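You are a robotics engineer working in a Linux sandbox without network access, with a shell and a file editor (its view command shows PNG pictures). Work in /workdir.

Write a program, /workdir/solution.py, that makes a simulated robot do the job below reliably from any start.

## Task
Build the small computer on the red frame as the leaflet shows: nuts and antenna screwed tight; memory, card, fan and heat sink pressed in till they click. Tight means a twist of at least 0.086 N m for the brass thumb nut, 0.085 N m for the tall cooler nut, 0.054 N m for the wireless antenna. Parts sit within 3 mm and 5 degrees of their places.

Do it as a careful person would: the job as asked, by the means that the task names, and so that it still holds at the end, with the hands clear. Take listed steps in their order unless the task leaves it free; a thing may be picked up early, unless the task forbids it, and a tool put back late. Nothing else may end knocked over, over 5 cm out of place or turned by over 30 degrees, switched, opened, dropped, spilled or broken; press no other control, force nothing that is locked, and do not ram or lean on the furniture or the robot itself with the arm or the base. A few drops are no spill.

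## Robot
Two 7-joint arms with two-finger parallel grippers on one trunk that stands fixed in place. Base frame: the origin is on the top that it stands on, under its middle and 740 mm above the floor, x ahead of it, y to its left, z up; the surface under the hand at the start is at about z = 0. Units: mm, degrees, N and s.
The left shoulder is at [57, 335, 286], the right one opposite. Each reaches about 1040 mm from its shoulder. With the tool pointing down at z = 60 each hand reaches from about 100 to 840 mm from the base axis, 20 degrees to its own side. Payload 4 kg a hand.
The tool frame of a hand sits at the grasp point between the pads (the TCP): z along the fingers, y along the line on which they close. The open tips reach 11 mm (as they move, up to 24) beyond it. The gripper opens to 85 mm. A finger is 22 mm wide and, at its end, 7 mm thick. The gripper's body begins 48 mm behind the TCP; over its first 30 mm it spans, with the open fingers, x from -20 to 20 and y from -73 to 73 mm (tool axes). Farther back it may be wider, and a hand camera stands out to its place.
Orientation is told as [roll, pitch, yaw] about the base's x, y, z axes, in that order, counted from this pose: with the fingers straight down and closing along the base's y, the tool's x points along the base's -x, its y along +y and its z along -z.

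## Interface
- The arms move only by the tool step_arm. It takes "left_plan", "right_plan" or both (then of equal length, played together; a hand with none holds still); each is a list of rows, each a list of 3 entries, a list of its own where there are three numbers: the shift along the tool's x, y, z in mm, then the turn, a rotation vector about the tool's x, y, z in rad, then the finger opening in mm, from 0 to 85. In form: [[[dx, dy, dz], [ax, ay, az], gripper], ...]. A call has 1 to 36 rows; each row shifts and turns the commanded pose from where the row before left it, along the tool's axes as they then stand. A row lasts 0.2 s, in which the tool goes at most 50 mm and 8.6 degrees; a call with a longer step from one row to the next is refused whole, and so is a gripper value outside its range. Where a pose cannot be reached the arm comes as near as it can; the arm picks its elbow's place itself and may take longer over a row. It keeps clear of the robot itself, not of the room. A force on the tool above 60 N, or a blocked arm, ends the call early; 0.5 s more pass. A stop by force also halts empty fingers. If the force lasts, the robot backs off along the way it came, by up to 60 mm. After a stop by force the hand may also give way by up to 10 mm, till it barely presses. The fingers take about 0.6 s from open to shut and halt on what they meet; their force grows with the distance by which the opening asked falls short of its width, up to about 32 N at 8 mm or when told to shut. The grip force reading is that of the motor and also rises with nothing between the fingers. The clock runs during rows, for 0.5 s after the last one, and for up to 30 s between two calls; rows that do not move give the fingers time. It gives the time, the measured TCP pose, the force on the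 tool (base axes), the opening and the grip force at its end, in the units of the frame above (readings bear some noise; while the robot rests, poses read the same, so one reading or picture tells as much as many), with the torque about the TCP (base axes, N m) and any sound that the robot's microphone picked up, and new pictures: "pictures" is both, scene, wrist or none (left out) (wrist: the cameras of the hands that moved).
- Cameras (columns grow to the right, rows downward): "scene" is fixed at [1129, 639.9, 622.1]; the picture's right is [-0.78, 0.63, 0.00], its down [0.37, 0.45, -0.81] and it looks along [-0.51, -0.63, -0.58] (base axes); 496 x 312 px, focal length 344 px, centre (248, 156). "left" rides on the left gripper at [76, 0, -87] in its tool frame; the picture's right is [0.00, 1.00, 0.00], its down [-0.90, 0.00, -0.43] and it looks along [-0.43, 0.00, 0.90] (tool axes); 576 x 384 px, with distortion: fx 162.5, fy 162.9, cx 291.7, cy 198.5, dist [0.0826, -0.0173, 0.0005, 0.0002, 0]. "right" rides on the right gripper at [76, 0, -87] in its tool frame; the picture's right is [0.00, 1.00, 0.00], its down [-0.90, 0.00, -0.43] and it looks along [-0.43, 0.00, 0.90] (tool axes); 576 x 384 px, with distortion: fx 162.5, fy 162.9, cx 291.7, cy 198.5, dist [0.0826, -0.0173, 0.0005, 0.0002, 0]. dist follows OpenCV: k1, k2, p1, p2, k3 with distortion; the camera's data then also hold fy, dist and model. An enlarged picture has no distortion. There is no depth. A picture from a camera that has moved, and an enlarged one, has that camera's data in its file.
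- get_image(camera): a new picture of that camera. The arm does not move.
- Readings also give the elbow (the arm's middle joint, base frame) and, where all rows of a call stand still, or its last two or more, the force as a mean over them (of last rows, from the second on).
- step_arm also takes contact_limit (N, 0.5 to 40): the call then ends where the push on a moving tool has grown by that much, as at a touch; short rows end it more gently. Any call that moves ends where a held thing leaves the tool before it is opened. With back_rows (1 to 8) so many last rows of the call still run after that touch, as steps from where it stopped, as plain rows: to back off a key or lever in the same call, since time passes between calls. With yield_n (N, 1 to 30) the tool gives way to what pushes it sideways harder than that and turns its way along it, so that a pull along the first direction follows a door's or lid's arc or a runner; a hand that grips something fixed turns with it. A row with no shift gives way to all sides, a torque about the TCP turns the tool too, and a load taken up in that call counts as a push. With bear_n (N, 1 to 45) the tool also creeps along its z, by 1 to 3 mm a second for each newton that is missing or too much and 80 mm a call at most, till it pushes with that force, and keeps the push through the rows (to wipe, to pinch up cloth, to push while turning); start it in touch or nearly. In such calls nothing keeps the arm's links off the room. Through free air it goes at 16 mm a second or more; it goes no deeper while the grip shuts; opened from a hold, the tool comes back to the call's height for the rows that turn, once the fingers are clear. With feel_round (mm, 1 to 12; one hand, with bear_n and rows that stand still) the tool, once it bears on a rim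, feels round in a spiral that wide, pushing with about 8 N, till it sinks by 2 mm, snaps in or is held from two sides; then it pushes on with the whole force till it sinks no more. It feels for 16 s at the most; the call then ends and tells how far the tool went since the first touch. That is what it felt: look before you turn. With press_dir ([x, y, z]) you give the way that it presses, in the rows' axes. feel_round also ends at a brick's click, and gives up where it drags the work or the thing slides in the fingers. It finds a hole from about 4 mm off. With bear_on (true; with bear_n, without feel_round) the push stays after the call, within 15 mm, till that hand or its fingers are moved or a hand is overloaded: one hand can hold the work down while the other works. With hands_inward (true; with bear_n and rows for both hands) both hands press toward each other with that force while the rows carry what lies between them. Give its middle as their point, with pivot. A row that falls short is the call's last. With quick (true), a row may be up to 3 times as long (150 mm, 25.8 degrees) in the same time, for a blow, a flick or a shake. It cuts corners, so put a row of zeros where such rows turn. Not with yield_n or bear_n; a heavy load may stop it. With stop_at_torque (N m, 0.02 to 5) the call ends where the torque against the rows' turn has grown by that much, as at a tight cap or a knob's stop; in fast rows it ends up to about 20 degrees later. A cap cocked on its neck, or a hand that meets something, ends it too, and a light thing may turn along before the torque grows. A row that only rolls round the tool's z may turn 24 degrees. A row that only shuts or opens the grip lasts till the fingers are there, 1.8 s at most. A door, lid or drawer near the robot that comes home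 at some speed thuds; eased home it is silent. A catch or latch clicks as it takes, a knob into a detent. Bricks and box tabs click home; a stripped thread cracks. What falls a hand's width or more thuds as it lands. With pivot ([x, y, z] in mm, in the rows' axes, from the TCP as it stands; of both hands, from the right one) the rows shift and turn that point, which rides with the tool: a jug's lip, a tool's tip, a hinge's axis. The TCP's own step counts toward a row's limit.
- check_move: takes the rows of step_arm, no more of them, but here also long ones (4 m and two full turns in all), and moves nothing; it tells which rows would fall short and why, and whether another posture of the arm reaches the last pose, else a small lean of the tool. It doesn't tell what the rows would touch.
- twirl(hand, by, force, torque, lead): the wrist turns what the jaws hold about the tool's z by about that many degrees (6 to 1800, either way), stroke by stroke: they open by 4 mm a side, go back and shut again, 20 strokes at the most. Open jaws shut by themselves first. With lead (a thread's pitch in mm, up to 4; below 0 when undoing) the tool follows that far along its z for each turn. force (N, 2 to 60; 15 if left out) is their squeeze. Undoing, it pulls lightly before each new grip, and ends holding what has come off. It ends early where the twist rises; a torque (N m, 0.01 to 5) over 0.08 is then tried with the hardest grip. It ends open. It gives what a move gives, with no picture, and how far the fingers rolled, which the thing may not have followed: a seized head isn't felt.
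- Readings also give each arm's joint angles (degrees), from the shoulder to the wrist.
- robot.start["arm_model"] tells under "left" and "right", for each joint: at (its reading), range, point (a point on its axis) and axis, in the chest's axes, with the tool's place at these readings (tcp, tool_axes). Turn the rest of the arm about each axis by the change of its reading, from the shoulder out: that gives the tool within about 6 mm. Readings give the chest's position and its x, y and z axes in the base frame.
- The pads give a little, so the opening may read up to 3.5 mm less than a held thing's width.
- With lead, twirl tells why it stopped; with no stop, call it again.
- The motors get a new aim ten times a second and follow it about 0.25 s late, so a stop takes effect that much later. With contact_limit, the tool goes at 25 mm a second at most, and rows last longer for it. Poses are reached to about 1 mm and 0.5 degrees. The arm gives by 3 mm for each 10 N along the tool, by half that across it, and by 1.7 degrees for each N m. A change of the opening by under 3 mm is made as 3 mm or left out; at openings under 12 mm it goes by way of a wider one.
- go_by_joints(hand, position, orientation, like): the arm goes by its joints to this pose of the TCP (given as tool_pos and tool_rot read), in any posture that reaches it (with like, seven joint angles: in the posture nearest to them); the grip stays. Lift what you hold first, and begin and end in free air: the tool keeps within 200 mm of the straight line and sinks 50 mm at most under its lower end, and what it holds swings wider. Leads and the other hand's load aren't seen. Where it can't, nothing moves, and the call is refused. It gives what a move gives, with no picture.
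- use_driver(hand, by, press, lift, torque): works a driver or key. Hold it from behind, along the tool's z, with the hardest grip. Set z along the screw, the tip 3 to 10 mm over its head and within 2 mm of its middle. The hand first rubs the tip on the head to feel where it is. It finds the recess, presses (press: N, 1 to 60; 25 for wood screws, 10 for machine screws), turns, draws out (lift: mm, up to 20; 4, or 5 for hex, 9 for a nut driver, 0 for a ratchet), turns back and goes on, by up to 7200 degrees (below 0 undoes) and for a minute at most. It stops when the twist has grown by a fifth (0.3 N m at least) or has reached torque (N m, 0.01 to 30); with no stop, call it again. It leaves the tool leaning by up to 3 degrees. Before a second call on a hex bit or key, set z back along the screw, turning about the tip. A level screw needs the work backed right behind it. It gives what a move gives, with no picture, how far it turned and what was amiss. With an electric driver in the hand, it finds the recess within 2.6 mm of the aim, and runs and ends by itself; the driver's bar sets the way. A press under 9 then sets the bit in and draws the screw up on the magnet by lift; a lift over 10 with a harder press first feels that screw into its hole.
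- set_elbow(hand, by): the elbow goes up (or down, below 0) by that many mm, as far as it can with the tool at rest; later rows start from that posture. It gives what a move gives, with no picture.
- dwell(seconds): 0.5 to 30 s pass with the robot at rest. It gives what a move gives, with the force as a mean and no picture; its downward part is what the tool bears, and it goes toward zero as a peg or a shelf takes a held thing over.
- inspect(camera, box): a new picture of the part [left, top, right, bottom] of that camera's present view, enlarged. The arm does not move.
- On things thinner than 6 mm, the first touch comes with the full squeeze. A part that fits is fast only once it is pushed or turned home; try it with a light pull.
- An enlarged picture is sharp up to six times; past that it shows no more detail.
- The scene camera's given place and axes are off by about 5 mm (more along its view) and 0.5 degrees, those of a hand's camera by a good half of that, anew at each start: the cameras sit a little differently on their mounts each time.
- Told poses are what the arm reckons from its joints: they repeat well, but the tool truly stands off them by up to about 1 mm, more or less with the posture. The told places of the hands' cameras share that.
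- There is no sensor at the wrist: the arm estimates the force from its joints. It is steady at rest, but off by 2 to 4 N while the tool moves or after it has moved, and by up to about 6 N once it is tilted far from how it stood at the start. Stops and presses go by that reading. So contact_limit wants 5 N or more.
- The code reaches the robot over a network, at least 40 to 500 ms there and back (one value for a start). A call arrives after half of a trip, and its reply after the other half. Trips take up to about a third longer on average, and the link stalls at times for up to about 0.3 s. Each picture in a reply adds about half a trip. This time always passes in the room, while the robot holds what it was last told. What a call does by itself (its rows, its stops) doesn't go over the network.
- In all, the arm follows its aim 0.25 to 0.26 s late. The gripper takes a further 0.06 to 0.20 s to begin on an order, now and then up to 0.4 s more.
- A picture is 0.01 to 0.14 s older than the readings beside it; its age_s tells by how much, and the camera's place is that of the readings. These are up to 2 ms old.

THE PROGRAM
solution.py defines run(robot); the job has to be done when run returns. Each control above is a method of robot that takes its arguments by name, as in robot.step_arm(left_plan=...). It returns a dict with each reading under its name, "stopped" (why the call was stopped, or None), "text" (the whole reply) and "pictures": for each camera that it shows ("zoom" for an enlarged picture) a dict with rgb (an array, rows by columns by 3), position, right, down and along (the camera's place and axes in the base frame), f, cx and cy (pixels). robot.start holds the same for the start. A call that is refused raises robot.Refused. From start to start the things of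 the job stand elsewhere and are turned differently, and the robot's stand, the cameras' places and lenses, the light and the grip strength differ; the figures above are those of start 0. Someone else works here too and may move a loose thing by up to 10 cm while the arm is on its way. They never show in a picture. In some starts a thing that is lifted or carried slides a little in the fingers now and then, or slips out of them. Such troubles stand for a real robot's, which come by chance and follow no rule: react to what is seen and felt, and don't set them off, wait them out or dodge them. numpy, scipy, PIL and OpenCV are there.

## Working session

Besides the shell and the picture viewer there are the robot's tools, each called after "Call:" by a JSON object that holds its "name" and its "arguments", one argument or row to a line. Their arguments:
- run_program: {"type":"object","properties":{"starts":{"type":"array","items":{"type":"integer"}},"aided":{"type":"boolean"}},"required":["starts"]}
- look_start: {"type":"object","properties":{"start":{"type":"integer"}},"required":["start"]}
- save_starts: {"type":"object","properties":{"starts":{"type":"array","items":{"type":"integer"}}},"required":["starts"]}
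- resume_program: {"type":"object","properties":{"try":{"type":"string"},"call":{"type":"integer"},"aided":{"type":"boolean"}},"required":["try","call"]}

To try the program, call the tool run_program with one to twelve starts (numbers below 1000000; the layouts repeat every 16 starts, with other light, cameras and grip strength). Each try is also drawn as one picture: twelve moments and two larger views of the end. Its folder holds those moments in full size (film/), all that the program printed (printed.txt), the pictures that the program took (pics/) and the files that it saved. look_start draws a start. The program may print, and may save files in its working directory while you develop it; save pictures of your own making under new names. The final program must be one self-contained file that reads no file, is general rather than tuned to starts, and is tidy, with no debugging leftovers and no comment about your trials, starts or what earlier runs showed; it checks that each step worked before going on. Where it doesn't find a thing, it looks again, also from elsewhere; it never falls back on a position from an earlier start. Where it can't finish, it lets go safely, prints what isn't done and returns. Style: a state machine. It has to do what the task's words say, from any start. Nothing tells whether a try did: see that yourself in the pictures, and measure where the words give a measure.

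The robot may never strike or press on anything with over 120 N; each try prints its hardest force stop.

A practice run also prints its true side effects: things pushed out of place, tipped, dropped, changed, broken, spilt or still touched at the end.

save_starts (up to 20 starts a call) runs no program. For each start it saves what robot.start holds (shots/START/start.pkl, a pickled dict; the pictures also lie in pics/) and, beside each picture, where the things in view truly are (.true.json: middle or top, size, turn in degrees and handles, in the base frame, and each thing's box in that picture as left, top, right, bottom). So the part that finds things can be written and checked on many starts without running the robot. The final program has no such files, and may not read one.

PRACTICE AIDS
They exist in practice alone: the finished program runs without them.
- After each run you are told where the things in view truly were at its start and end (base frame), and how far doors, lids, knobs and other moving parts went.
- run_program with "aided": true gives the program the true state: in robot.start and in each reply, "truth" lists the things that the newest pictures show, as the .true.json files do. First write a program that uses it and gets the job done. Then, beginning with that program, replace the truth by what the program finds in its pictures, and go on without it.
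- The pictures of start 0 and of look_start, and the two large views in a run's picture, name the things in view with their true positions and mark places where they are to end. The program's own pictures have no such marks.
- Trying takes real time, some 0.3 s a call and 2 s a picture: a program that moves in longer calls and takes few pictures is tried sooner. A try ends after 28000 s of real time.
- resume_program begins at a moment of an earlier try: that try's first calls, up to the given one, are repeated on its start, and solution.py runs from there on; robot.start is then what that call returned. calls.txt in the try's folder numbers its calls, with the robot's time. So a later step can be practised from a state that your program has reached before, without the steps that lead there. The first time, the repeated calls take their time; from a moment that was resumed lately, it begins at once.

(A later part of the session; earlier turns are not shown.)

```bash
cd /workdir; cat src/a_geom.py src/b_shapes.py
```

```text
"""Builds the small computer on the red frame, in the order of the leaflet."""
import itertools
import re
from dataclasses import dataclass, field
from functools import cached_property, lru_cache

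import cv2
import numpy as np
from scipy.spatial.transform import Rotation

# --------------------------------------------------------------------------
# Geometry. Poses are 4 x 4 matrices; lengths are in mm, angles in degrees.
# --------------------------------------------------------------------------

X, Y, Z = np.eye(3)
DOWNWARD = np.diag([-1.0, 1.0, -1.0, 1.0])


def shift(x, y=None, z=None):
    pose = np.eye(4)
    pose[:3, 3] = x if y is None else (x, y, z)
    return pose


def turn(axis, degrees=1.0):
    pose = np.eye(4)
    pose[:3, :3] = cv2.Rodrigues(np.radians(degrees) * np.asarray(axis, float))[0]
    return pose


def inverse(pose):
    return np.linalg.inv(pose)


def carry(pose, points):
    """The points as one pose, or each of many, places them."""
    origin = pose[..., :3, 3]
    return np.asarray(points, float) @ pose[..., :3, :3].swapaxes(-1, -2) + (origin[..., None, :] if np.ndim(points) > 1 else origin)


def dot(a, b):
    return (a * b).sum(-1)


def unit(vectors):
    vectors = np.asarray(vectors, float)
    return vectors / np.maximum(np.linalg.norm(vectors, axis=-1, keepdims=True), 1e-9)


def nudged(pose, step):
    """The pose shifted by step[:3] and turned about its own origin by step[3:], in base axes."""
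    out = turn(step[3:6]) @ pose
    out[:3, 3] = pose[:3, 3] + step[:3]
    return out


def gap(start, end):
    """The step that takes one pose to another, as nudged() reads it."""
    spin = Rotation.from_matrix(end[:3, :3] @ start[:3, :3].T).as_rotvec(degrees=True)
    return np.concatenate([end[:3, 3] - start[:3, 3], spin])


def apart(a, b):
    """Distance and angle between two poses."""
    step = gap(a, b)
    return np.linalg.norm(step[:3]), np.linalg.norm(step[3:])


def angle_between(a, b):
    return np.degrees(np.arccos(np.clip(dot(unit(a), unit(b)), -1, 1)))


def angle_about(axis, a, b):
    """The turn about the axis that takes a to b, both being square to it."""
    return np.degrees(np.arctan2(dot(np.cross(a, b), axis), dot(a, b)))


def heading(vector):
    return np.degrees(np.arctan2(vector[1], vector[0]))


def wrapped(degrees):
    return (degrees + 180) % 360 - 180


def axes_pose(origin, y_axis, z_axis):
    """The pose with this z axis and, as nearly as possible, this y axis."""
    z_axis = unit(z_axis)
    x_axis = unit(np.cross(y_axis, z_axis))
    pose = shift(origin)
    pose[:3, :3] = np.column_stack([x_axis, np.cross(z_axis, x_axis), z_axis])
    return pose


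def raised(pose, height):
    return shift(0, 0, height) @ pose


def at_height(pose, z):
    return raised(pose, z - pose[2, 3])


def laid_level(pose):
    """The pose, tipped by as little as makes one of its axes upright."""
    axis = pose[:3, np.abs(pose[2, :3]).argmax()]
    axis = axis * np.sign(axis[2])
    return nudged(pose, np.r_[0, 0, 0, angle_between(axis, Z) * unit(np.cross(axis, Z))])


def box_corners(box):
    return np.array(list(itertools.product(*np.transpose(box))))


def skin(boxes, pitch):
    """Points on the faces of the boxes, no farther apart than the pitch."""
    points = []
    for low, high in boxes:
        grid = np.array(list(itertools.product(*(np.linspace(a, b, 1 + int(np.ceil((b - a) / pitch))) for a, b in zip(low, high)))))
        points.append(grid[((grid == low) | (grid == high)).any(1)])
    return np.vstack(points)


def within(points, boxes, margin=0.0):
    """For each set of points, whether one of them lies in one of the boxes."""
    hit = np.zeros(points.shape[:-2], bool)
    for low, high in boxes:
        hit |= ((points > low - margin) & (points < high + margin)).all(-1).any(-1)
    return hit


def piercing(pose, boxes, points, eye, margin=0.2):
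    """Which lines of sight from the points to the eye pass through one of the boxes (given in pose's frame)."""
    if not len(boxes) or not len(points):
        return np.zeros(len(points), bool)
    back = inverse(pose)
    start = carry(back, points)[:, None]
    way = carry(back, eye) - start
    way = np.where(np.abs(way) < 1e-9, 1e-9, way)
    a, b = (boxes[:, 0] + margin - start) / way, (boxes[:, 1] - margin - start) / way
    enter, leave = np.minimum(a, b).max(2), np.maximum(a, b).min(2)
    return ((enter < leave) & (leave > 0) & (enter < 1)).any(1)


class Shape:
    """A rigid thing as the cameras see it: edges to fit, solids that hide, and coloured surface spots."""

    def __init__(self, spacing=2.0):
        self.spacing = spacing
        self.points, self.tangents = np.zeros((0, 3)), np.zeros((0, 3))
        self.solids = np.zeros((0, 2, 3))
        self.rods = []
        self.spots, self.tints = np.zeros((0, 3)), []

    def _edge(self, points, tangents):
        self.points = np.vstack([self.points, points])
        self.tangents = np.vstack([self.tangents, np.broadcast_to(tangents, points.shape)])

    def line(self, a, b):
        a, b = np.array(a, float), np.array(b, float)
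        count = max(2, round(np.linalg.norm(b - a) / self.spacing))
        share = np.linspace(0, 1, count + 2)[1:-1, None]
        self._edge(a + share * (b - a), unit(b - a))

    def outline(self, corners):
        for a, b in zip(corners, corners[1:] + corners[:1]):
            self.line(a, b)

    def square(self, xs, ys, z):
        self.outline([(xs[0], ys[0], z), (xs[1], ys[0], z), (xs[1], ys[1], z), (xs[0], ys[1], z)])

    def ring(self, centre, radius, across=(X, Y)):
        count = max(14, round(2 * np.pi * radius / self.spacing))
        angles = np.linspace(0, 2 * np.pi, count, endpoint=False)[:, None]
        cos, sin = np.cos(angles), np.sin(angles)
        self._edge(centre + radius * (cos * across[0] + sin * across[1]), cos * across[1] - sin * across[0])

    def paint(self, tint, xs, ys, zs, pitch=None):
        """Spots of one colour on a grid over a flat patch."""
        pitch = pitch or 2.5 * self.spacing
        grid = [np.linspace(lo, hi, 2 * max(1, round((hi - lo) / pitch)) + 1)[1::2] for lo, hi in (xs, ys, zs)]
        self.dab(tint, list(itertools.product(*grid)))

    def dab(self, tint, spots):
        self.spots = np.vstack([self.spots, spots])
        self.tints += [tint] * len(spots)

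    def solid(self, xs, ys, zs):
        self.solids = np.vstack([self.solids, np.transpose([xs, ys, zs])[None]])

    def box(self, xs, ys, zs, tint=None, foot=True):
        self.solid(xs, ys, zs)
        self.square(xs, ys, zs[1])
        if foot:
            self.square(xs, ys, zs[0])
        if zs[1] - zs[0] > 5:
            for x, y in itertools.product(xs, ys):
                self.line((x, y, zs[0]), (x, y, zs[1]))
        for axis, end in itertools.product(range(3), range(2)) if tint else ():
            spans = [xs, ys, zs]
            spans[axis] = (spans[axis][end],) * 2
            self.paint(tint, *spans)

    def well(self, xs, ys, zs, inner_xs, inner_ys, tint=None):
        """Four walls round an opening."""
        for wall in (((xs[0], inner_xs[0]), ys), ((inner_xs[1], xs[1]), ys),
                     (xs, (ys[0], inner_ys[0])), (xs, (inner_ys[1], ys[1]))):
            self.solid(*wall, zs)
            if tint:
                self.paint(tint, *wall, (zs[1], zs[1]))
        self.square(xs, ys, zs[1])
        self.square(xs, ys, zs[0])
        self.square(inner_xs, inner_ys, zs[1])

    def rod(self, x, y, zs, radius, tint=None, rims=(0, 1)):
        """A round bar along z."""
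        self.rods.append((x, y, *zs, radius))
        for angle in np.radians([15, 35, 55, 75]):
            a, b = radius * np.cos(angle), radius * np.sin(angle)
            self.solid((x - a, x + a), (y - b, y + b), zs)
        for end in rims:
            self.ring(np.array([x, y, zs[end]]), radius)
        if tint:
            heights = np.linspace(*zs, 2 * max(1, round((zs[1] - zs[0]) / 5)) + 1)[1::2]
            for z in heights:
                self.dab(tint, np.add(circle(radius, z, 9), (x, y, 0)))

    def edges(self, eye):
        """Edge points and their directions, with the outlines that the rods show to this eye."""
        points, tangents = [self.points], [self.tangents]
        for x, y, low, high, radius in self.rods:
            offset = eye[:2] - (x, y)
            distance = np.linalg.norm(offset)
            if distance > 2 * radius:
                heights = np.linspace(low, high, max(3, round((high - low) / self.spacing)) + 2)[1:-1]
                for side in (-1, 1):
                    angle = np.arctan2(offset[1], offset[0]) + side * np.arccos(radius / distance)
                    points.append([(x + radius * np.cos(angle), y + radius * np.sin(angle), z) for z in heights])
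                    tangents.append(np.tile(Z, (len(heights), 1)))
        return np.vstack(points), np.vstack(tangents)

    @cached_property
    def bounds(self):
        return np.array([self.solids[:, 0].min(0), self.solids[:, 1].max(0)])

    @cached_property
    def middle(self):
        return self.bounds.mean(0)

    @cached_property
    def palette(self):
        return tuple(sorted(set(self.tints)))

    @cached_property
    def radius(self):
        return np.linalg.norm(self.bounds[1] - self.bounds[0]) / 2

    @cached_property
    def corners(self):
        return np.vstack([box_corners(box) for box in self.solids])

    def heights(self, pose):
        """The levels of its lowest and its highest point."""
        levels = carry(pose, self.corners)[:, 2]
        return levels.min(), levels.max()

    def rested(self, pose, level):
        return raised(pose, level - self.heights(pose)[0])


def span(middle, size):
    return middle - size / 2, middle + size / 2


def circle(radius, z, count):
    return [(radius * np.cos(angle), radius * np.sin(angle), z) for angle in np.arange(count) * 2 * np.pi / count]


# --------------------------------------------------------------------------
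# The things. Each shape has its origin at the middle of its foot, and the axes that it has in the finished computer.
# --------------------------------------------------------------------------

MAT_TOP = 6.0
PLATE_TOP = 14.0
BOARD_SEAT = 24.0
POSTS = ((-75, -75), (75, 75), (75, -75), (-77, 27))


def frame_shape():
    """The red frame; its origin is on the table, under the middle of the motherboard's place."""
    shape = Shape(3.0)
    shape.solid((-99, 99), (-94, 194), (MAT_TOP, PLATE_TOP))
    shape.square((-99.1, 99.1), (-94, 193.8), PLATE_TOP)
    shape.paint('red', (-99, 99), (-94, 194), (PLATE_TOP, PLATE_TOP), 12)
    for xs, ys in (((-108, -104), (-94, 194)), ((104, 108), (-94, 194)), ((-99, 99), (-103, -99)), ((-99, 99), (199, 203))):
        shape.paint('mat', xs, ys, (MAT_TOP, MAT_TOP), 8)
    shape.well(span(-40.1, 106.6), span(147.7, 61), (PLATE_TOP, 21.7), span(-40.1, 101), span(147.7, 55.2), 'black')
    for x in (41.9, 81.8):
        shape.well(span(x, 13.9), span(147.6, 76.6), (PLATE_TOP, 35.5), span(x, 8.4), span(147.6, 71.4), 'black')
    shape.spacing = 1.0
    for index, (x, y) in enumerate(POSTS):
        shape.rod(x, y, (PLATE_TOP, BOARD_SEAT - 0.3), 3.25, rims=(1,))
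        shape.rod(x, y, (BOARD_SEAT, 34.0 if index < 2 else 27.5), 2.0 if index < 2 else 1.8, rims=(1,))
    return shape


def board_shape():
    shape, top = Shape(2.0), 1.6
    shape.solid((-85, 85), (-85, 85), (0, top))
    shape.square((-85.1, 85.1), (-85.1, 85.1), top)
    for xs, ys in (((-84, -52), (-60, 38)), ((2, 84), (-24, 38)), ((-70, 52), (52, 64)), ((52, 84), (-68, -56))):
        shape.paint('green', xs, ys, (top, top), 8)
    for y in (45.9, 69.9):
        shape.well(span(-12.9, 139.1), span(y, 9.0), (top, 8.3), span(-12.9, 130.5), span(y, 2.2), 'pale')
    shape.well(span(62, 9), span(-10, 93), (top, 9.0), span(62, 4.2), span(-10, 87.8), 'black')
    for side in (-1, 1):
        shape.solid(span(36.2 + 13 * side, 2.6), span(-40, 28.6), (top, 5.0))
        shape.solid(span(36.2, 28.6), span(-40 + 13 * side, 2.6), (top, 5.0))
    shape.square(span(36.2, 12.3), span(-40, 12.3), 2.6)
    shape.box(span(-2.5, 74), span(-74, 21.2), (top, 31.4))
    shape.solid(span(-25, 46.8), span(-5, 46.8), (top, 4.7))
    shape.square(span(-25, 46.8), span(-5, 46.8), top)
    shape.square(span(-25, 38.3), span(-5, 38.3), 4.8)
    for side in (-1, 1):
        shape.solid(span(-25, 46.8), span(-5 + 22 * side, 2.8), (top, 7.3))
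        shape.line((-48.4, -5 + 23.4 * side, 7.3), (-1.6, -5 + 23.4 * side, 7.3))
    shape.spacing = 1.2
    for x, y in POSTS:
        shape.ring(np.array([x, y, top]), 5.2)
        shape.ring(np.array([x, y, top]), 2.5)
    for x in (-65, 15):
        shape.rod(x, -5, (top, 9.2), 3.1, rims=(1,))
        shape.rod(x, -5, (9.2, 23.4), 2.0, rims=(1,))
        shape.solid(span(x, 2), span(-5, 2), (23, 26))
    for index in range(7):
        shape.rod(-55.7 + 9.93 * index, -50, (top, 8.7), 2.45, rims=(1,))
    shape.rod(-30.3, -74.6, (31.4, 36.5), 2.95)
    return shape


def thumb_nut_shape():
    shape = Shape(1.0)
    shape.rod(0, 0, (0, 4), 4.5, rims=(0,))
    shape.rod(0, 0, (4, 16), 7.4, 'olive')
    for z, radius in ((0, 3.4), (16, 4.0), (16, 6.0)):
        shape.dab('brass', circle(radius, z, 8))
    for z in (0, 16):
        shape.ring(z * Z, 2.25)
        shape.dab('black', circle(0.7, z, 4))
    shape.dab('olive', circle(4.5, 2, 9))
    return shape


def tall_nut_shape():
    shape = Shape(1.0)
    shape.rod(0, 0, (0, 20.3), 5.5, rims=(0,))
    shape.rod(0, 0, (20.3, 35.6), 7.0, rims=(0,))
    shape.ring(36.5 * Z, 6.5)
    shape.solid((-4.5, 4.5), (-4.5, 4.5), (30, 36.5))
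    for radius in (1.5, 3.2, 4.8):
        shape.dab('pale', circle(radius, 36.5, 8))
    return shape


def antenna_shape():
    shape = Shape(1.2)
    shape.rod(0, 0, (0, 9.3), 6.05, 'olive')
    shape.rod(0, 0, (9.3, 31.3), 6.05, 'black', rims=(1,))
    shape.rod(0, 0, (31.3, 54.5), 4.6, 'black', rims=(1,))
    shape.solid((-2, 2), (-2, 2), (54, 58))
    shape.dab('black', circle(1.5, 58, 6))
    return shape


def processor_shape():
    shape = Shape(1.2)
    for half, cut, low, high, edges in ((20.05, 6.3, 0, 1.4, (0.7,)), (17.6, 5.6, 1.4, 6, (6,))):
        shape.solid((-half, half), (cut - half, half), (low, high))
        shape.solid((-half, half - cut), (-half, half), (low, high))
        for z in edges:
            reach = half + 0.01
            shape.outline([(-reach, -reach, z), (reach - cut, -reach, z), (reach, cut - reach, z), (reach, reach, z), (-reach, reach, z)])
    shape.paint('pale', (-16, 16), (-4, 16), (6, 6), 7)
    shape.paint('pale', (-16, 2), (-16, -4), (6, 6), 7)
    shape.dab('brass', [(12.3 + along + inward, -12.3 + along - inward, 6) for along in (-2, -1, 0, 1, 2) for inward in (0, -0.8)])
    for along in (-12, -6, 0, 6, 12):
        shape.dab('green', [(along, 19, 1.4), (along, -19, 1.4), (19, along, 1.4), (-19, along, 1.4)])
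    return shape


def heat_sink_shape():
    shape = Shape(1.2)
    shape.solid((-11, 11), (-11, 11), (0, 17))
    shape.square((-11, 11), (-11, 11), 0)
    for y in np.linspace(-10.45, 10.45, 7):
        shape.square((-11, 11), span(y, 1.1), 17)
    for side in (-1, 1):
        for x in (-11, 11):
            shape.line((x, 11 * side, 0), (x, 11 * side, 17))
        shape.paint('blue', (-11, 11), (11 * side,) * 2, (0, 17))
        shape.paint('blue', (11 * side,) * 2, (-11, 11), (0, 17))
    for z in (0, 17):
        shape.paint('blue', (-11, 11), (-11, 11), (z, z))
    return shape


def cooler_shape():
    shape = Shape(1.5)
    shape.box((-26.9, 26.9), (-27, 27), (0, 26), foot=False)
    shape.square(span(0, 50.2), span(0, 50.2), 26)
    shape.paint('copper', (-23, 23), (-23, 23), (26, 26), 6)
    for side in (-1, 1):
        xs = sorted((26.9 * side, 46.7 * side))
        shape.box(xs, (-8.8, 8.8), (0, 3.0), foot=False)
        shape.ring(np.array([40 * side, 0, 3.0]), 2.8)
        shape.dab('pale', [(x * side, y, 3.0) for x in (32, 38, 44) for y in (-6, 6)])
        shape.paint('black', (-25, 25), (27 * side,) * 2, (6, 24), 9)
    return shape


def fan_shape():
    shape = Shape(1.5)
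    shape.box((-25, 25), (-25, 25), (0, 15))
    shape.ring(15 * Z, 23.4)
    for radius in (5, 12, 17):
        shape.dab('black', circle(radius, 15, 12))
    for x, y in itertools.product((-1, 1), repeat=2):
        shape.dab('pale', [(a * x, b * y, 15) for a, b in ((22, 22), (19, 19), (22.5, 15), (15, 22.5), (22, 19), (19, 22))])
    return shape


def memory_shape():
    shape = Shape(2.0)
    shape.box((-66.5, 66.5), (-3.1, 3.1), (6, 37.2))
    shape.solid((-64, 64), (-0.7, 0.7), (0, 6))
    shape.line((54.4, -3, 37.2), (54.4, 3, 37.2))
    shape.paint('purple', (-65, 52), (0, 0), (37.2, 37.2), 3)
    shape.paint('orange', (56, 65), (-1, 1), (37.2, 37.2), 1.2)
    for y in (-3.1, 3.1):
        shape.paint('purple', (-65, -32), (y, y), (14, 34), 9)
        shape.paint('purple', (32, 52), (y, y), (14, 34), 9)
        shape.paint('orange', (57, 64), (y, y), (33, 36), 1.5)
    return shape


def card_shape():
    shape = Shape(2.0)
    shape.box((-8, -4), (-67.8, 67.8), (7.3, 64), 'black')
    shape.box((-4, 8), (-66.5, 66.5), (8, 60.7))
    shape.paint('pale', (0, 6), (-64, 64), (60.7, 60.7), 3)
    for y in (-33, 33):
        shape.ring(np.array([8, y, 34.5]), 21.5, (Y, Z))
        shape.paint('black', (8, 8), span(y, 26), span(34.5, 26), 7)
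    for y in (-61, 0, 61):
        shape.paint('pale', (8, 8), span(y, 6), (12, 56), 5)
    shape.solid((-5.8, -4.2), (-41.5, 41.5), (0, 7.3))
    shape.outline([(-5.81, -41.5, 7), (-5.81, -41.5, 0), (-5.81, 41.5, 0), (-5.81, 41.5, 7)])
    for x in (-5.8, -4.2):
        shape.paint('brass', (x, x), (-26, 40), (1, 3), 1.5)
    return shape


def drive_shape():
    shape = Shape(2.5)
    shape.box((-3.3, 3.3), (-34.7, 34.7), (0, 99.8))
    shape.paint('teal', (-1.5, 1.5), (-33, 33), (99.8, 99.8), 2)
    for side in (-1, 1):
        shape.paint('teal', (0, 0), (34.7 * side,) * 2, (20, 98), 4)
        shape.paint('teal', (3.3 * side,) * 2, (-33, 33), (4, 26), 8)
        shape.paint('pale', (3.3 * side,) * 2, (-26, 26), (40, 56), 8)
    return shape


def supply_shape():
    shape = Shape(2.0)
    shape.box((-49.6, 49.6), (-26.6, 26.6), (0, 39.6))
    for side in (-1, 1):
        shape.paint('pale', (-48, 48), span(23.5 * side, 2), (39.6, 39.6), 4)
        shape.paint('pale', span(46 * side, 2), (-22, 22), (39.6, 39.6), 4)
    shape.paint('grille', (-38, 38), (-17, 17), (39.6, 39.6), 8)
    return shape


def holder_shape(length, width, height, floor=0.0):
    shape = Shape(2.0)
    shape.box(span(0, length), span(0, width), (floor, floor + height), 'pale')
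    return shape


def mat_shape():
    shape, xs, ys = Shape(8.0), span(0, 310), span(0, 850)
    shape.solid(xs, ys, (0, MAT_TOP))
    shape.square(xs, ys, MAT_TOP)
    for side in (-1, 1):
        shape.paint('mat', span(150 * side, 2), ys, (MAT_TOP, MAT_TOP))
        shape.paint('mat', xs, span(420 * side, 2), (MAT_TOP, MAT_TOP))
    return shape


def leaflet_shapes():
    """The leaflet's lower margin, by which it is found, and the whole leaning sheet."""
    margin, sheet, slope = Shape(5.0), Shape(), np.array([-0.5, 0, 0.866])
    margin.solid((-12, 0), (-210, 210), (-1, 0))
    margin.line((0, -210, 0), (0, 210, 0))
    margin.paint('pale', (-5, -5), (-208, 208), (0, 0), 8)
    for y in (-210, 210):
        for _ in range(4):
            margin.line((0, y, 0), (0, y, 0) + 40 * slope)
    for along in np.arange(9, 298, 9):
        sheet.solid((-150, (along - 9) * slope[0]), (-210, 210), ((along - 9) * slope[2], along * slope[2]))
    return margin, sheet


def pads_shape(opening):
    """The outlines of the finger pads, in the tool's frame."""
    shape, tip = Shape(1.0), tip_reach(opening)
    for side in (-1, 1):
        inner, grey, outer = (side * (opening / 2 + depth) for depth in (0.2, 1.7, 6.8))
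        shape.line((11, grey, tip - 36), (11, grey, tip - 7))
        shape.line((11, outer, tip - 36), (11, outer, tip - 7))
        shape.line((11, grey, tip - 37.5), (11, outer, tip - 37.5))
        shape.line((9.7, grey, tip - 1.65), (9.7, outer, tip - 1.65))
        shape.line((6, inner, tip), (-6, inner, tip))
        shape.line((-11, inner, tip - 7), (-11, inner, tip - 26))
    return shape


def tip_reach(opening):
    """How far the finger tips stand beyond the TCP."""
    return np.sqrt(57.15 ** 2 - (opening / 2 - 4.9) ** 2) - 31.6


def finger_solids(opening, squeezed=None):
    """Boxes round the fingers and round their links, in the tool's frame, over the way from opening to squeezed."""
    squeezed = opening if squeezed is None else squeezed
    tip, inner, half = tip_reach(squeezed), squeezed / 2, opening / 2
    fingers = (((-11, 11), (inner, half + 7), (tip - 38, tip)),
               ((-8, 8), (half + 6, half + 11), (tip - 14, tip - 5)),
               ((-8, 8), (half + 6, half + 14), (tip - 38, tip - 14)))
    links = (((-14, 14), (half + 3, half + 24), (tip - 55, tip - 33)),
             ((-20, 20), (max(half - 20, 3), max(half + 28, 55)), (-70, tip - 48)))
    return [np.array([[(xs[0], low, zs[0]), (xs[1], high, zs[1])] for xs, ys, zs in group for low, high in (ys, (-ys[1], -ys[0]))])
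            for group in (fingers, links)]


PALM = np.array([[(-21, -58, -100), (21, 58, -48)], [(-33, -26, -100), (33, 26, -62)],
                 [(-57, -16, -116), (-33, 16, -86)], [(60, -13, -120), (100, 13, -82)]], float)
CUFF = np.array([[(-43, -25, -350), (43, 25, -84)], [(-25, -43, -350), (25, 43, -84)], [(38, -47, -168), (80, 47, -118)]], float)


def hand_solids(opening):
    return np.vstack([*finger_solids(opening), PALM, CUFF])


@lru_cache(None)
def hand_skin(opening, squeezed):
    """Points on the hand, in groups, each with how far a thing between its points may be from the nearest."""
    fingers, links = finger_solids(opening, squeezed)
    return (skin(fingers, 4.5), 1.2), (skin(np.vstack([links, PALM]), 13), 6.0), (skin(CUFF, 32), 14.0)


FRAME, BOARD, MAT = frame_shape(), board_shape(), mat_shape()
LEAFLET_MARGIN, LEAFLET = leaflet_shapes()
CARD_HOLDER = holder_shape(30.5, 114, 7.3)
```

```bash
cd /workdir; cat src/c_view.py src/d_tint.py
```

```text
# --------------------------------------------------------------------------
# Pictures, and fitting shapes to them.
# --------------------------------------------------------------------------

class View:
    """One picture with its camera; for a hand's camera also the hand's pose and opening."""

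    def __init__(self, picture, mount=np.eye(4), tool=None, opening=85.0):
        self.rgb = picture['rgb']
        self.height, self.width = self.rgb.shape[:2]
        self.focal = np.array([picture['f'], picture.get('fy', picture['f'])])
        self.centre = np.array([picture['cx'], picture['cy']]) - 0.5
        self.bend = np.asarray(picture.get('dist', np.zeros(5)), float)
        self.told = axes_pose(picture['position'], picture['down'], picture['along'])
        self.pose = self.told @ mount
        self.tool, self.opening = tool, opening
        self.smooth = cv2.GaussianBlur(self.rgb.astype(np.float32), (0, 0), 0.8)
        self.maps = {}

    @property
    def eye(self):
        return self.pose[:3, 3]

    def project(self, points, pose=None):
        pose = self.pose if pose is None else pose
        x, y, z = pose[:3, :3].T.astype(points.dtype) @ points.reshape(-1, 3).T - (pose[:3, 3] @ pose[:3, :3]).astype(points.dtype)[:, None]
        flat = np.array([x, y]) / np.maximum(z, 1)
        if self.bend.any():
            square = np.minimum((flat ** 2).sum(0), 4)
            flat = flat * (1 + self.bend[0] * square + self.bend[1] * square ** 2)
        flat *= self.focal[:, None].astype(flat.dtype)
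        flat += self.centre[:, None].astype(flat.dtype)
        return flat.T.reshape(*points.shape[:-1], 2)

    def on_level(self, pixels, z):
        """Where the lines of sight through these pixels meet the level z."""
        flat = bent = (np.asarray(pixels, float) - self.centre) / self.focal
        for _ in range(8 * self.bend.any()):
            square = np.minimum((flat ** 2).sum(-1, keepdims=True), 4.0)
            flat = bent / (1 + self.bend[0] * square + self.bend[1] * square ** 2)
        rays = np.concatenate([flat, np.ones_like(flat[..., :1])], -1) @ self.pose[:3, :3].T
        return self.eye + rays * (z - self.eye[2]) / np.minimum(rays[..., 2:], -1e-3)

    def scale(self, point):
        """Pixels per mm at a point."""
        return self.focal[0] / max((point - self.eye) @ self.pose[:3, 2], 20.0)

    def holds(self, pixels, border=3):
        u, v = pixels[..., 0], pixels[..., 1]
        return (u > border) & (v > border) & (u < self.width - 1 - border) & (v < self.height - 1 - border)

    def frames(self, points, border=3):
        return self.holds(self.project(points), border)

    def sees(self, points, others=(), fingers=True):
        """Which points lie in the picture with neither the hand nor the other things in front."""
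        clear = self.frames(points)
        if self.tool is not None and fingers:
            clear[clear] = ~piercing(self.tool, np.vstack(finger_solids(self.opening)), points[clear], self.eye, -0.8)
        for shape, pose in others:
            clear[clear] = ~piercing(pose, shape.solids, points[clear], self.eye, -0.3)
        return clear

    def tint(self, name):
        """A map, from 0 to 1, of how well each pixel shows this colour."""
        if name not in self.maps:
            self.maps[name] = tint_map(cv2.split(cv2.cvtColor(self.smooth / 255, cv2.COLOR_RGB2HSV)), name)
        return self.maps[name]

    def soft_maps(self, tints, blur):
        """The maps of these colours, one under the other, and the map of the edges, all blurred by that many pixels."""
        blur = 0.7 * 1.5 ** max(round(np.log(blur / 0.7) / np.log(1.5)), 0)
        if 'edges' not in self.maps:
            self.maps['edges'] = edge_map(self.smooth)
        if (tints, blur) not in self.maps:
            self.maps[tints, blur] = np.vstack([blurred(self.tint(name), 0.6 * blur) for name in tints])
        if blur not in self.maps:
            self.maps[blur] = blurred(self.maps['edges'], blur) * np.float32(2.5 * blur)
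        return self.maps[tints, blur], self.maps[blur]


def blurred(image, sigma):
    if sigma < 2:
        return cv2.GaussianBlur(image, (0, 0), sigma)
    size = (2 * round(1.22 * sigma - 0.5) + 1,) * 2
    return cv2.blur(cv2.blur(image, size), size)


def sample(image, pixels):
    """Interpolated values of an image at pixels given in an array of any shape."""
    flat = pixels.reshape(-1, 2).astype(np.float32)
    rows = np.concatenate([flat, np.zeros((512 - len(flat) % 512, 2), np.float32)]).reshape(-1, 512, 2)
    values = cv2.remap(image, rows, None, cv2.INTER_LINEAR, borderMode=cv2.BORDER_REPLICATE)
    return values.reshape(-1, *image.shape[2:])[:len(flat)].reshape(*pixels.shape[:-1], *image.shape[2:])


def visible_edges(shape, pose, view, others=(), fingers=True):
    """The edge points in sight (in the shape's frame), their pixels and the edges' normals in the picture."""
    points, tangents = shape.edges(carry(inverse(pose), view.eye))
    placed = carry(pose, points)
    keep = view.sees(placed, others, fingers)
    keep[keep] = ~piercing(pose, shape.solids, placed[keep], view.eye)
    pixels = view.project(placed[keep])
    along = unit(view.project(carry(pose, points[keep] + 0.1 * tangents[keep])) - pixels)
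    return points[keep], pixels, along[:, ::-1] * (1, -1)


def edge_profiles(view, pixels, normals, reach):
    """The steps in colour along each normal, at every half pixel: their offsets, sizes and clearness."""
    offsets = np.arange(-np.ceil(reach) - 1.5, np.ceil(reach) + 1.6, 0.5)
    along = normals[:, ::-1] * (1, -1)
    spots = (pixels[:, None, None] + offsets[None, :, None, None] * normals[:, None, None]
             + np.array([-1.5, 0, 1.5])[None, None, :, None] * along[:, None, None])
    colours = sample(view.smooth, spots).mean(2)
    size = np.linalg.norm(colours[:, 2:] - colours[:, :-2], axis=2)
    return offsets[1:-1], size, np.tanh(size / (7 + 0.07 * colours[:, 1:-1].mean(2)))


def match_edges(view, pixels, normals, reach):
    """For each point, how far along its normal the likeliest edge lies, and how clear that edge is."""
    offsets, size, clear = edge_profiles(view, pixels, normals, reach)
    before, here, after = size[:, :-2], size[:, 1:-1], size[:, 2:]
    peak = (here >= before) & (here > after)
    merit = peak * clear[:, 1:-1] * here ** 0.3 * np.exp(-(offsets[1:-1] / reach) ** 2)
    rows, best = np.arange(len(pixels)), merit.argmax(1)
    a, b, c = before[rows, best], here[rows, best], after[rows, best]
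    fine = np.clip(0.25 * (a - c) / np.minimum(a - 2 * b + c, -1e-6), -0.5, 0.5)
    return offsets[1:-1][best] + fine, clear[:, 1:-1][rows, best] * peak[rows, best]


@dataclass
class Sighting:
    """A shape in a picture. place(x) gives the shape's pose and the camera's pose for the unknowns x."""
    shape: Shape
    view: View
    place: object
    others: tuple = ()
    fingers: bool = True


def adjust(sightings, sigma, reaches):
    """Moves the unknowns (prior: zero, give or take sigma) till the shapes' edges lie on the pictures' edges.

    Returns the unknowns and the share of the visible edges that found support.
    """
    sigma = np.asarray(sigma, float)
    x, support = np.zeros(len(sigma)), 0.0
    for reach in reaches:
        slopes, misses, weights, limits = [], [], [], []
        for item in sightings:
            pose, camera = item.place(x)
            seen_as = item.view.pose @ inverse(camera) @ pose
            points, pixels, normals = visible_edges(item.shape, seen_as, item.view, item.others, item.fingers)
            if len(points) < 4:
                continue
            limit = max(1.5, reach * item.view.scale(carry(seen_as, points.mean(0))))
            miss, weight = match_edges(item.view, pixels, normals, limit)
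            moved = [item.place(x + 0.01 * axis) for axis in np.eye(len(x))]
            slopes.append(np.column_stack([
                ((item.view.project(carry(p, points), c) - pixels) * normals).sum(1) / 0.01 for p, c in moved]))
            misses.append(miss)
            weights.append(weight ** 2)
            limits.append(np.full(len(miss), limit))
        if not misses:
            return x, 0.0
        slope, miss, weight, limit = (np.concatenate(v) for v in (slopes, misses, weights, limits))
        step = np.zeros(len(x))
        for _ in range(6):
            trust = 0.3 * weight / (1 + ((miss - slope @ step) / (0.4 * limit)) ** 2) ** 2
            step = np.linalg.solve(slope.T @ (slope * trust[:, None]) + np.diag(sigma ** -2),
                                   slope.T @ (trust * miss) - x / sigma ** 2)
        x = x + step
        support = np.mean((np.abs(miss - slope @ step) < 0.8 * limit) & (weight > 0.15))
    return x, support


def fit(shape, pose, views, sigma, others=(), reaches=(2.0, 1.4, 1.0, 0.7, 0.5, 0.4)):
    """The pose near this one that suits the pictures best, and its share of supported edges."""
    sightings = [Sighting(shape, view, lambda x, view=view: (nudged(pose, x), view.pose), others) for view in views]
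    x, support = adjust(sightings, sigma, reaches)
    return nudged(pose, x), support


# --------------------------------------------------------------------------
# Searching pictures for a shape, by its colours and its edges.
# --------------------------------------------------------------------------

# Each colour: its hue and the width round it, the ramp of its saturation and that of its brightness.
TINTS = {
    'red': (5, 9, (0.5, 0.62), (0.1, 0.2)),
    'mat': (202, 10, (0.2, 0.33), (0.15, 0.25)),
    'wood': (34, 6, (0.25, 0.38), (0.15, 0.25)),
    'green': (138, 32, (0.15, 0.35), (0.04, 0.1)),
    'brass': (44, 7, (0.62, 0.76), (0.15, 0.3)),
    'olive': (88, 46, (0.25, 0.4), (0.08, 0.15)),
    'orange': (22, 6, (0.5, 0.68), (0.35, 0.5)),
    'copper': (24, 22, (0.02, 0.15), (0.05, 0.15)),
    'purple': (270, 20, (0.25, 0.45), (0.08, 0.16)),
    'teal': (180, 12, (0.6, 0.8), (0.08, 0.15)),
    'blue': (222, 12, (0.58, 0.75), (0.04, 0.1)),
    'pale': (0, 180, (0.33, 0.2), (0.25, 0.4)),
    'grille': (0, 180, (0.3, 0.15), (0.0, 0.05)),
    'black': (0, 180, (-1, 0), (0.38, 0.2)),
}


def ramp(values, start, end):
    return np.clip((values - start) / (end - start), 0, 1)


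def tint_map(hsv, name):
    if name == 'any':
        return np.full(hsv[0].shape, 0.8, np.float32)
    if name == 'ground':
        return np.maximum(tint_map(hsv, 'mat') * (1 - tint_map(hsv, 'blue')), tint_map(hsv, 'wood') * (1 - tint_map(hsv, 'brass')))
    hue, saturation, value = hsv
    middle, width, saturations, values = TINTS[name]
    tint = ramp(np.abs(wrapped(hue - middle)), width + 6, width) * ramp(saturation, *saturations) * ramp(value, *values)
    if name == 'brass':
        glare = ramp(np.abs(hue - 58), 12, 7) * ramp(value, 0.9, 0.97) * ramp(saturation, 0.06, 0.14)
        tint = np.maximum(tint, glare)
    if name == 'olive':
        tint = np.maximum(tint, tint_map(hsv, 'brass'))
    return tint.astype(np.float32)


def edge_map(rgb):
    """Thin edges as vectors: their length tells how clear an edge is, their angle is twice that of its normal."""
    across, down = (cv2.Sobel(rgb, cv2.CV_32F, *order) / 8 for order in ((1, 0), (0, 1)))
    doubled = np.dstack([(across ** 2 - down ** 2).sum(2), 2 * (across * down).sum(2)])
    size = np.linalg.norm(doubled, axis=2) ** 0.5
    angle = np.arctan2(doubled[..., 1], doubled[..., 0]) / 2
    pixels, normals = np.dstack(np.indices(size.shape)[::-1]), np.dstack([np.cos(angle), np.sin(angle)])
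    crest = (size >= sample(size, pixels + normals)) & (size >= sample(size, pixels - normals))
    clear = crest * np.tanh((size / (4 + 0.065 * rgb.mean(2))) ** 2)
    return (unit(doubled) * clear[..., None]).astype(np.float32)


SIGHTS = unit([(np.cos(2.4 * k) * np.sqrt(1 - z * z), np.sin(2.4 * k) * np.sqrt(1 - z * z), z)
               for k, z in enumerate(np.linspace(-1, 1, 260))])
SAMPLES = 48


def spread(chosen, weights=None):
    """The numbers of SAMPLES items, evenly drawn from the chosen ones (from all, if none is chosen)."""
    numbers = np.flatnonzero(chosen | ~chosen.any())
    total = np.cumsum(np.ones(len(numbers)) if weights is None else weights[numbers])
    return numbers[np.searchsorted(total, (np.arange(SAMPLES) + 0.5) / SAMPLES * total[-1])]


@lru_cache(None)
def aspect(shape, number):
    """What shows of a shape along one line of sight: spots and their colours, edge points and their
    directions, points of the outline and the ways out from them."""
    eye, here = shape.middle + (200 + shape.radius) * SIGHTS[number], np.eye(4)
    colours = np.array([shape.palette.index(name) for name in shape.tints])
    order = np.argsort(colours, kind='stable')
    spots, colours = shape.spots[order], colours[order]
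    shown = ~piercing(here, shape.solids, spots, eye)
    # A small patch of its own colour tells more than its size alone would say.
    painted = spread(shown, (np.bincount(colours, shown)[colours] + 1) ** -0.5)
    points, tangents = (values[::1 + len(shape.points) // 400] for values in shape.edges(eye))
    shown = ~piercing(here, shape.solids, points, eye)
    rims, ways = np.vstack([points, points]), unit(np.cross(np.vstack([tangents, -tangents]), SIGHTS[number]))
    outside = np.tile(shown, 2)
    for out in (1.5, 4):
        outside[outside] = ~piercing(here, shape.solids, eye + 3 * (rims + out * ways - eye)[outside], eye)
    edge, rim = spread(shown), spread(outside)
    return np.float32([spots[painted], points[edge], tangents[edge], rims[rim], ways[rim]]), colours[painted]


def nearness(view, others):
    """A map of how far from the camera the hand or one of the other things is, where one shows."""
    depth = np.full((view.height, view.width), 1e4, np.float32)
    boxes = [(pose, box) for shape, pose in others for box in shape.solids]
    boxes += [(view.tool, box) for box in (np.vstack(finger_solids(view.opening)) if view.tool is not None else ())]
    corners = [carry(pose, box_corners(box)) for pose, box in boxes]
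    for points in sorted(corners, key=lambda points: -np.linalg.norm(points.mean(0) - view.eye)):
        if ((points - view.eye) @ view.pose[:3, 2]).min() > 5:
            cv2.fillConvexPoly(depth, cv2.convexHull(view.project(points).round().astype(np.int32)),
                               float(np.linalg.norm(points.mean(0) - view.eye)))
    return depth


class Likeness:
    """Scores many poses of a shape at once, from 0 to 1, by how well its colours and edges show in the views."""

    def __init__(self, shape, views, others=(), behind=1e3, ground='ground'):
        self.shape, self.views, self.ground = shape, views, ground
        self.depths = [nearness(view, others) for view in views]
        self.behind = behind

    def __call__(self, poses, blur, stride=1):
        if len(poses) > 4000:
            return np.concatenate([self(part, blur, stride) for part in np.array_split(poses, len(poses) // 3000 + 1)])
        shape, tints = self.shape, len(self.shape.palette)
        sums, counts = np.zeros((2, tints + 2, len(poses)))
        middles = poses[:, :3, :3] @ shape.middle + poses[:, :3, 3]
        for view, depth in zip(self.views, self.depths):
            inside = np.flatnonzero(view.frames(middles, -0.9 * shape.radius * view.scale(middles.mean(0))))
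            if not len(inside):
                continue
            axes, origins = np.float32(poses[inside, :3, :3].transpose(0, 2, 1)), np.float32(poses[inside, None, :3, 3])
            sights = np.einsum('nij,nj->ni', axes, view.eye - middles[inside])
            numbers, rows = np.unique((sights @ SIGHTS.T).argmax(1), return_inverse=True)
            places, colours = (np.array(column)[..., ::stride, :] if k == 0 else np.array(column)[rows, ::stride]
                               for k, column in enumerate(zip(*(aspect(shape, number) for number in numbers))))
            spots, points, tangents, rims, ways = places.swapaxes(0, 1)
            pixels = view.project(np.stack([spots, points, points + tangents, rims + (1.5 + blur) * ways])[:, rows] @ axes + origins)
            shown = view.holds(pixels) & (sample(depth, pixels) > np.linalg.norm(sights, axis=1)[:, None] + self.behind)
            tint_maps, edges = view.soft_maps(shape.palette + (self.ground,), blur * view.scale(middles[inside].mean(0)))
            u, v = np.moveaxis(unit(pixels[2] - pixels[1]), -1, 0)
            found = sample(edges, pixels[1])
            pixels[0, ..., 1] += view.height * colours
            pixels[3, ..., 1] += view.height * tints
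            painted = sample(tint_maps, pixels[0])
            terms = [(painted, shown[0] & (colours == k)) for k in range(tints)]
            terms += [(np.clip(found[..., 0] * (v * v - u * u) - found[..., 1] * 2 * u * v, 0, 1), shown[1]),
                      (sample(tint_maps, pixels[3]), shown[3])]
            for k, (values, valid) in enumerate(terms):
                sums[k, inside] += (values * valid).sum(1) * stride
                counts[k, inside] += valid.sum(1) * stride
        logs = np.log(0.08 + 0.92 * (sums + 0.3) / (counts + 1))
        colour = ((logs * counts)[:tints].sum(0) - 12) / (counts[:tints].sum(0) + 6)
        return np.exp(0.45 * colour + 0.3 * logs[-2] + 0.25 * logs[-1]) * (1 - 0.5 * np.exp(-counts[-2] / 20))


def jolted(poses, steps, middle):
    """Each pose turned about the thing's middle and shifted by its step."""
    out = poses.copy()
    out[:, :3, :3] = Rotation.from_rotvec(steps[:, 3:], degrees=True).as_matrix() @ poses[:, :3, :3]
    out[:, :3, 3] += steps[:, :3] + (poses[:, :3, :3] - out[:, :3, :3]) @ middle
    return out


def climb(likeness, poses, sigma, blurs, cost=None, tries=80):
    """Improves each pose by trying ever smaller jolts; returns the poses and their scores, the best first."""
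    chance, shape = np.random.default_rng(0), likeness.shape
    for blur in blurs:
        steps = chance.normal(size=(len(poses), tries, 6)) * sigma * blur / blurs[0]
        steps *= chance.uniform(0.2, 1, (len(poses), tries, 1)) * (chance.random(steps.shape) < 0.7)
        steps[:, 0] = 0
        trials = jolted(np.repeat(poses, tries, 0), steps.reshape(-1, 6), shape.middle)
        scores = (likeness(trials, blur) - (cost(trials) if cost else 0)).reshape(len(poses), tries)
        poses, scores = trials[scores.argmax(1) + tries * np.arange(len(poses))], scores.max(1)
    order = np.argsort(-scores)
    return poses[order], scores[order]


def distinct(poses, scores, shape, distance, places=6, each=4):
    """The best poses that are unlike each other: a few at each of a few places."""
    order = np.argsort(-scores)
    middles, axes, kept = (poses[:, :3, :3] @ shape.middle + poses[:, :3, 3])[order], poses[order, :3, :3], []
    free = np.ones(len(order), bool)
    while free.any() and len(kept) < places * each:
        first = free.argmax()
        kept.append(first)
        away = np.linalg.norm(middles - middles[first], axis=1)
        free &= (away > distance) | ((axes * axes[first]).sum((1, 2)) < 1 + 2 * np.cos(np.radians(25)))
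        if (away[kept] < 2 * distance).sum() >= each:
            free &= away > 2 * distance
    return poses[order[kept]]


def sweep_views(likeness, stances, region, levels, turns):
    """Likely poses of a thing that rests in one of these stances, on one of these levels, anywhere in the region."""
    shape = likeness.shape
    pitch = float(np.clip(np.sqrt(shape.radius * np.ptp(shape.bounds, axis=0).min()) / 4.5, 2.5, 10))
    grid = np.stack(np.meshgrid(*(np.arange(low, high + pitch, pitch) for low, high in region), [0.0]), -1).reshape(-1, 3)
    poses = []
    for stance, level in itertools.product(stances, levels):
        rested = shift(-carry(stance, shape.middle) * (1, 1, 0)) @ stance
        heights = carry(rested, shape.corners)[:, 2]
        rested, tops = raised(rested, level - heights.min()), grid + (level + np.ptp(heights)) * Z
        shows, seen = np.zeros(len(grid)), np.zeros(len(grid))
        for view, depth in zip(likeness.views, likeness.depths):
            pixels = view.project(tops)
            clear = view.holds(pixels) & (sample(depth, pixels) > np.linalg.norm(tops - view.eye, axis=1) + likeness.behind)
            maps = view.soft_maps(shape.palette + ('ground',), pitch * view.scale(tops.mean(0)))[0].reshape(-1, *depth.shape)
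            shows += clear * sample(np.minimum(maps[:-1].sum(0), 1 - maps[-1]), pixels)
            seen += clear
        spots = grid[shows > 0.3 * np.maximum(seen, 1)]
        whole = 360 / turns if abs(stance[2, 2]) > 0.9 else 360
        for yaw in np.arange(0, whole, min(np.degrees(1.4 * pitch / shape.radius), 20)):
            batch = np.tile(turn(Z, yaw) @ rested, (len(spots), 1, 1))
            batch[:, :3, 3] += spots
            poses.append(batch)
    poses = np.concatenate(poses)
    if not len(poses):
        return poses, np.zeros(0)
    poses = poses[np.argsort(-likeness(poses, 0.6 * pitch, stride=4))[:3000]]
    poses = distinct(poses, likeness(poses, 0.5 * pitch), shape, 2 * pitch)

    def afloat(trials):
        lowest = (trials[:, 2, :3] @ shape.corners.T).min(1) + trials[:, 2, 3]
        return 0.02 * (np.maximum(min(levels) - 4 - lowest, 0) + np.maximum(lowest - max(levels) - 4, 0))

    spin = np.degrees(pitch / shape.radius)
    blurs = np.geomspace(0.5 * pitch, 0.7, 7)
    return climb(likeness, poses, np.array([pitch, pitch, pitch, 1.5 * spin, 1.5 * spin, spin]) * 0.7, blurs, afloat)
```

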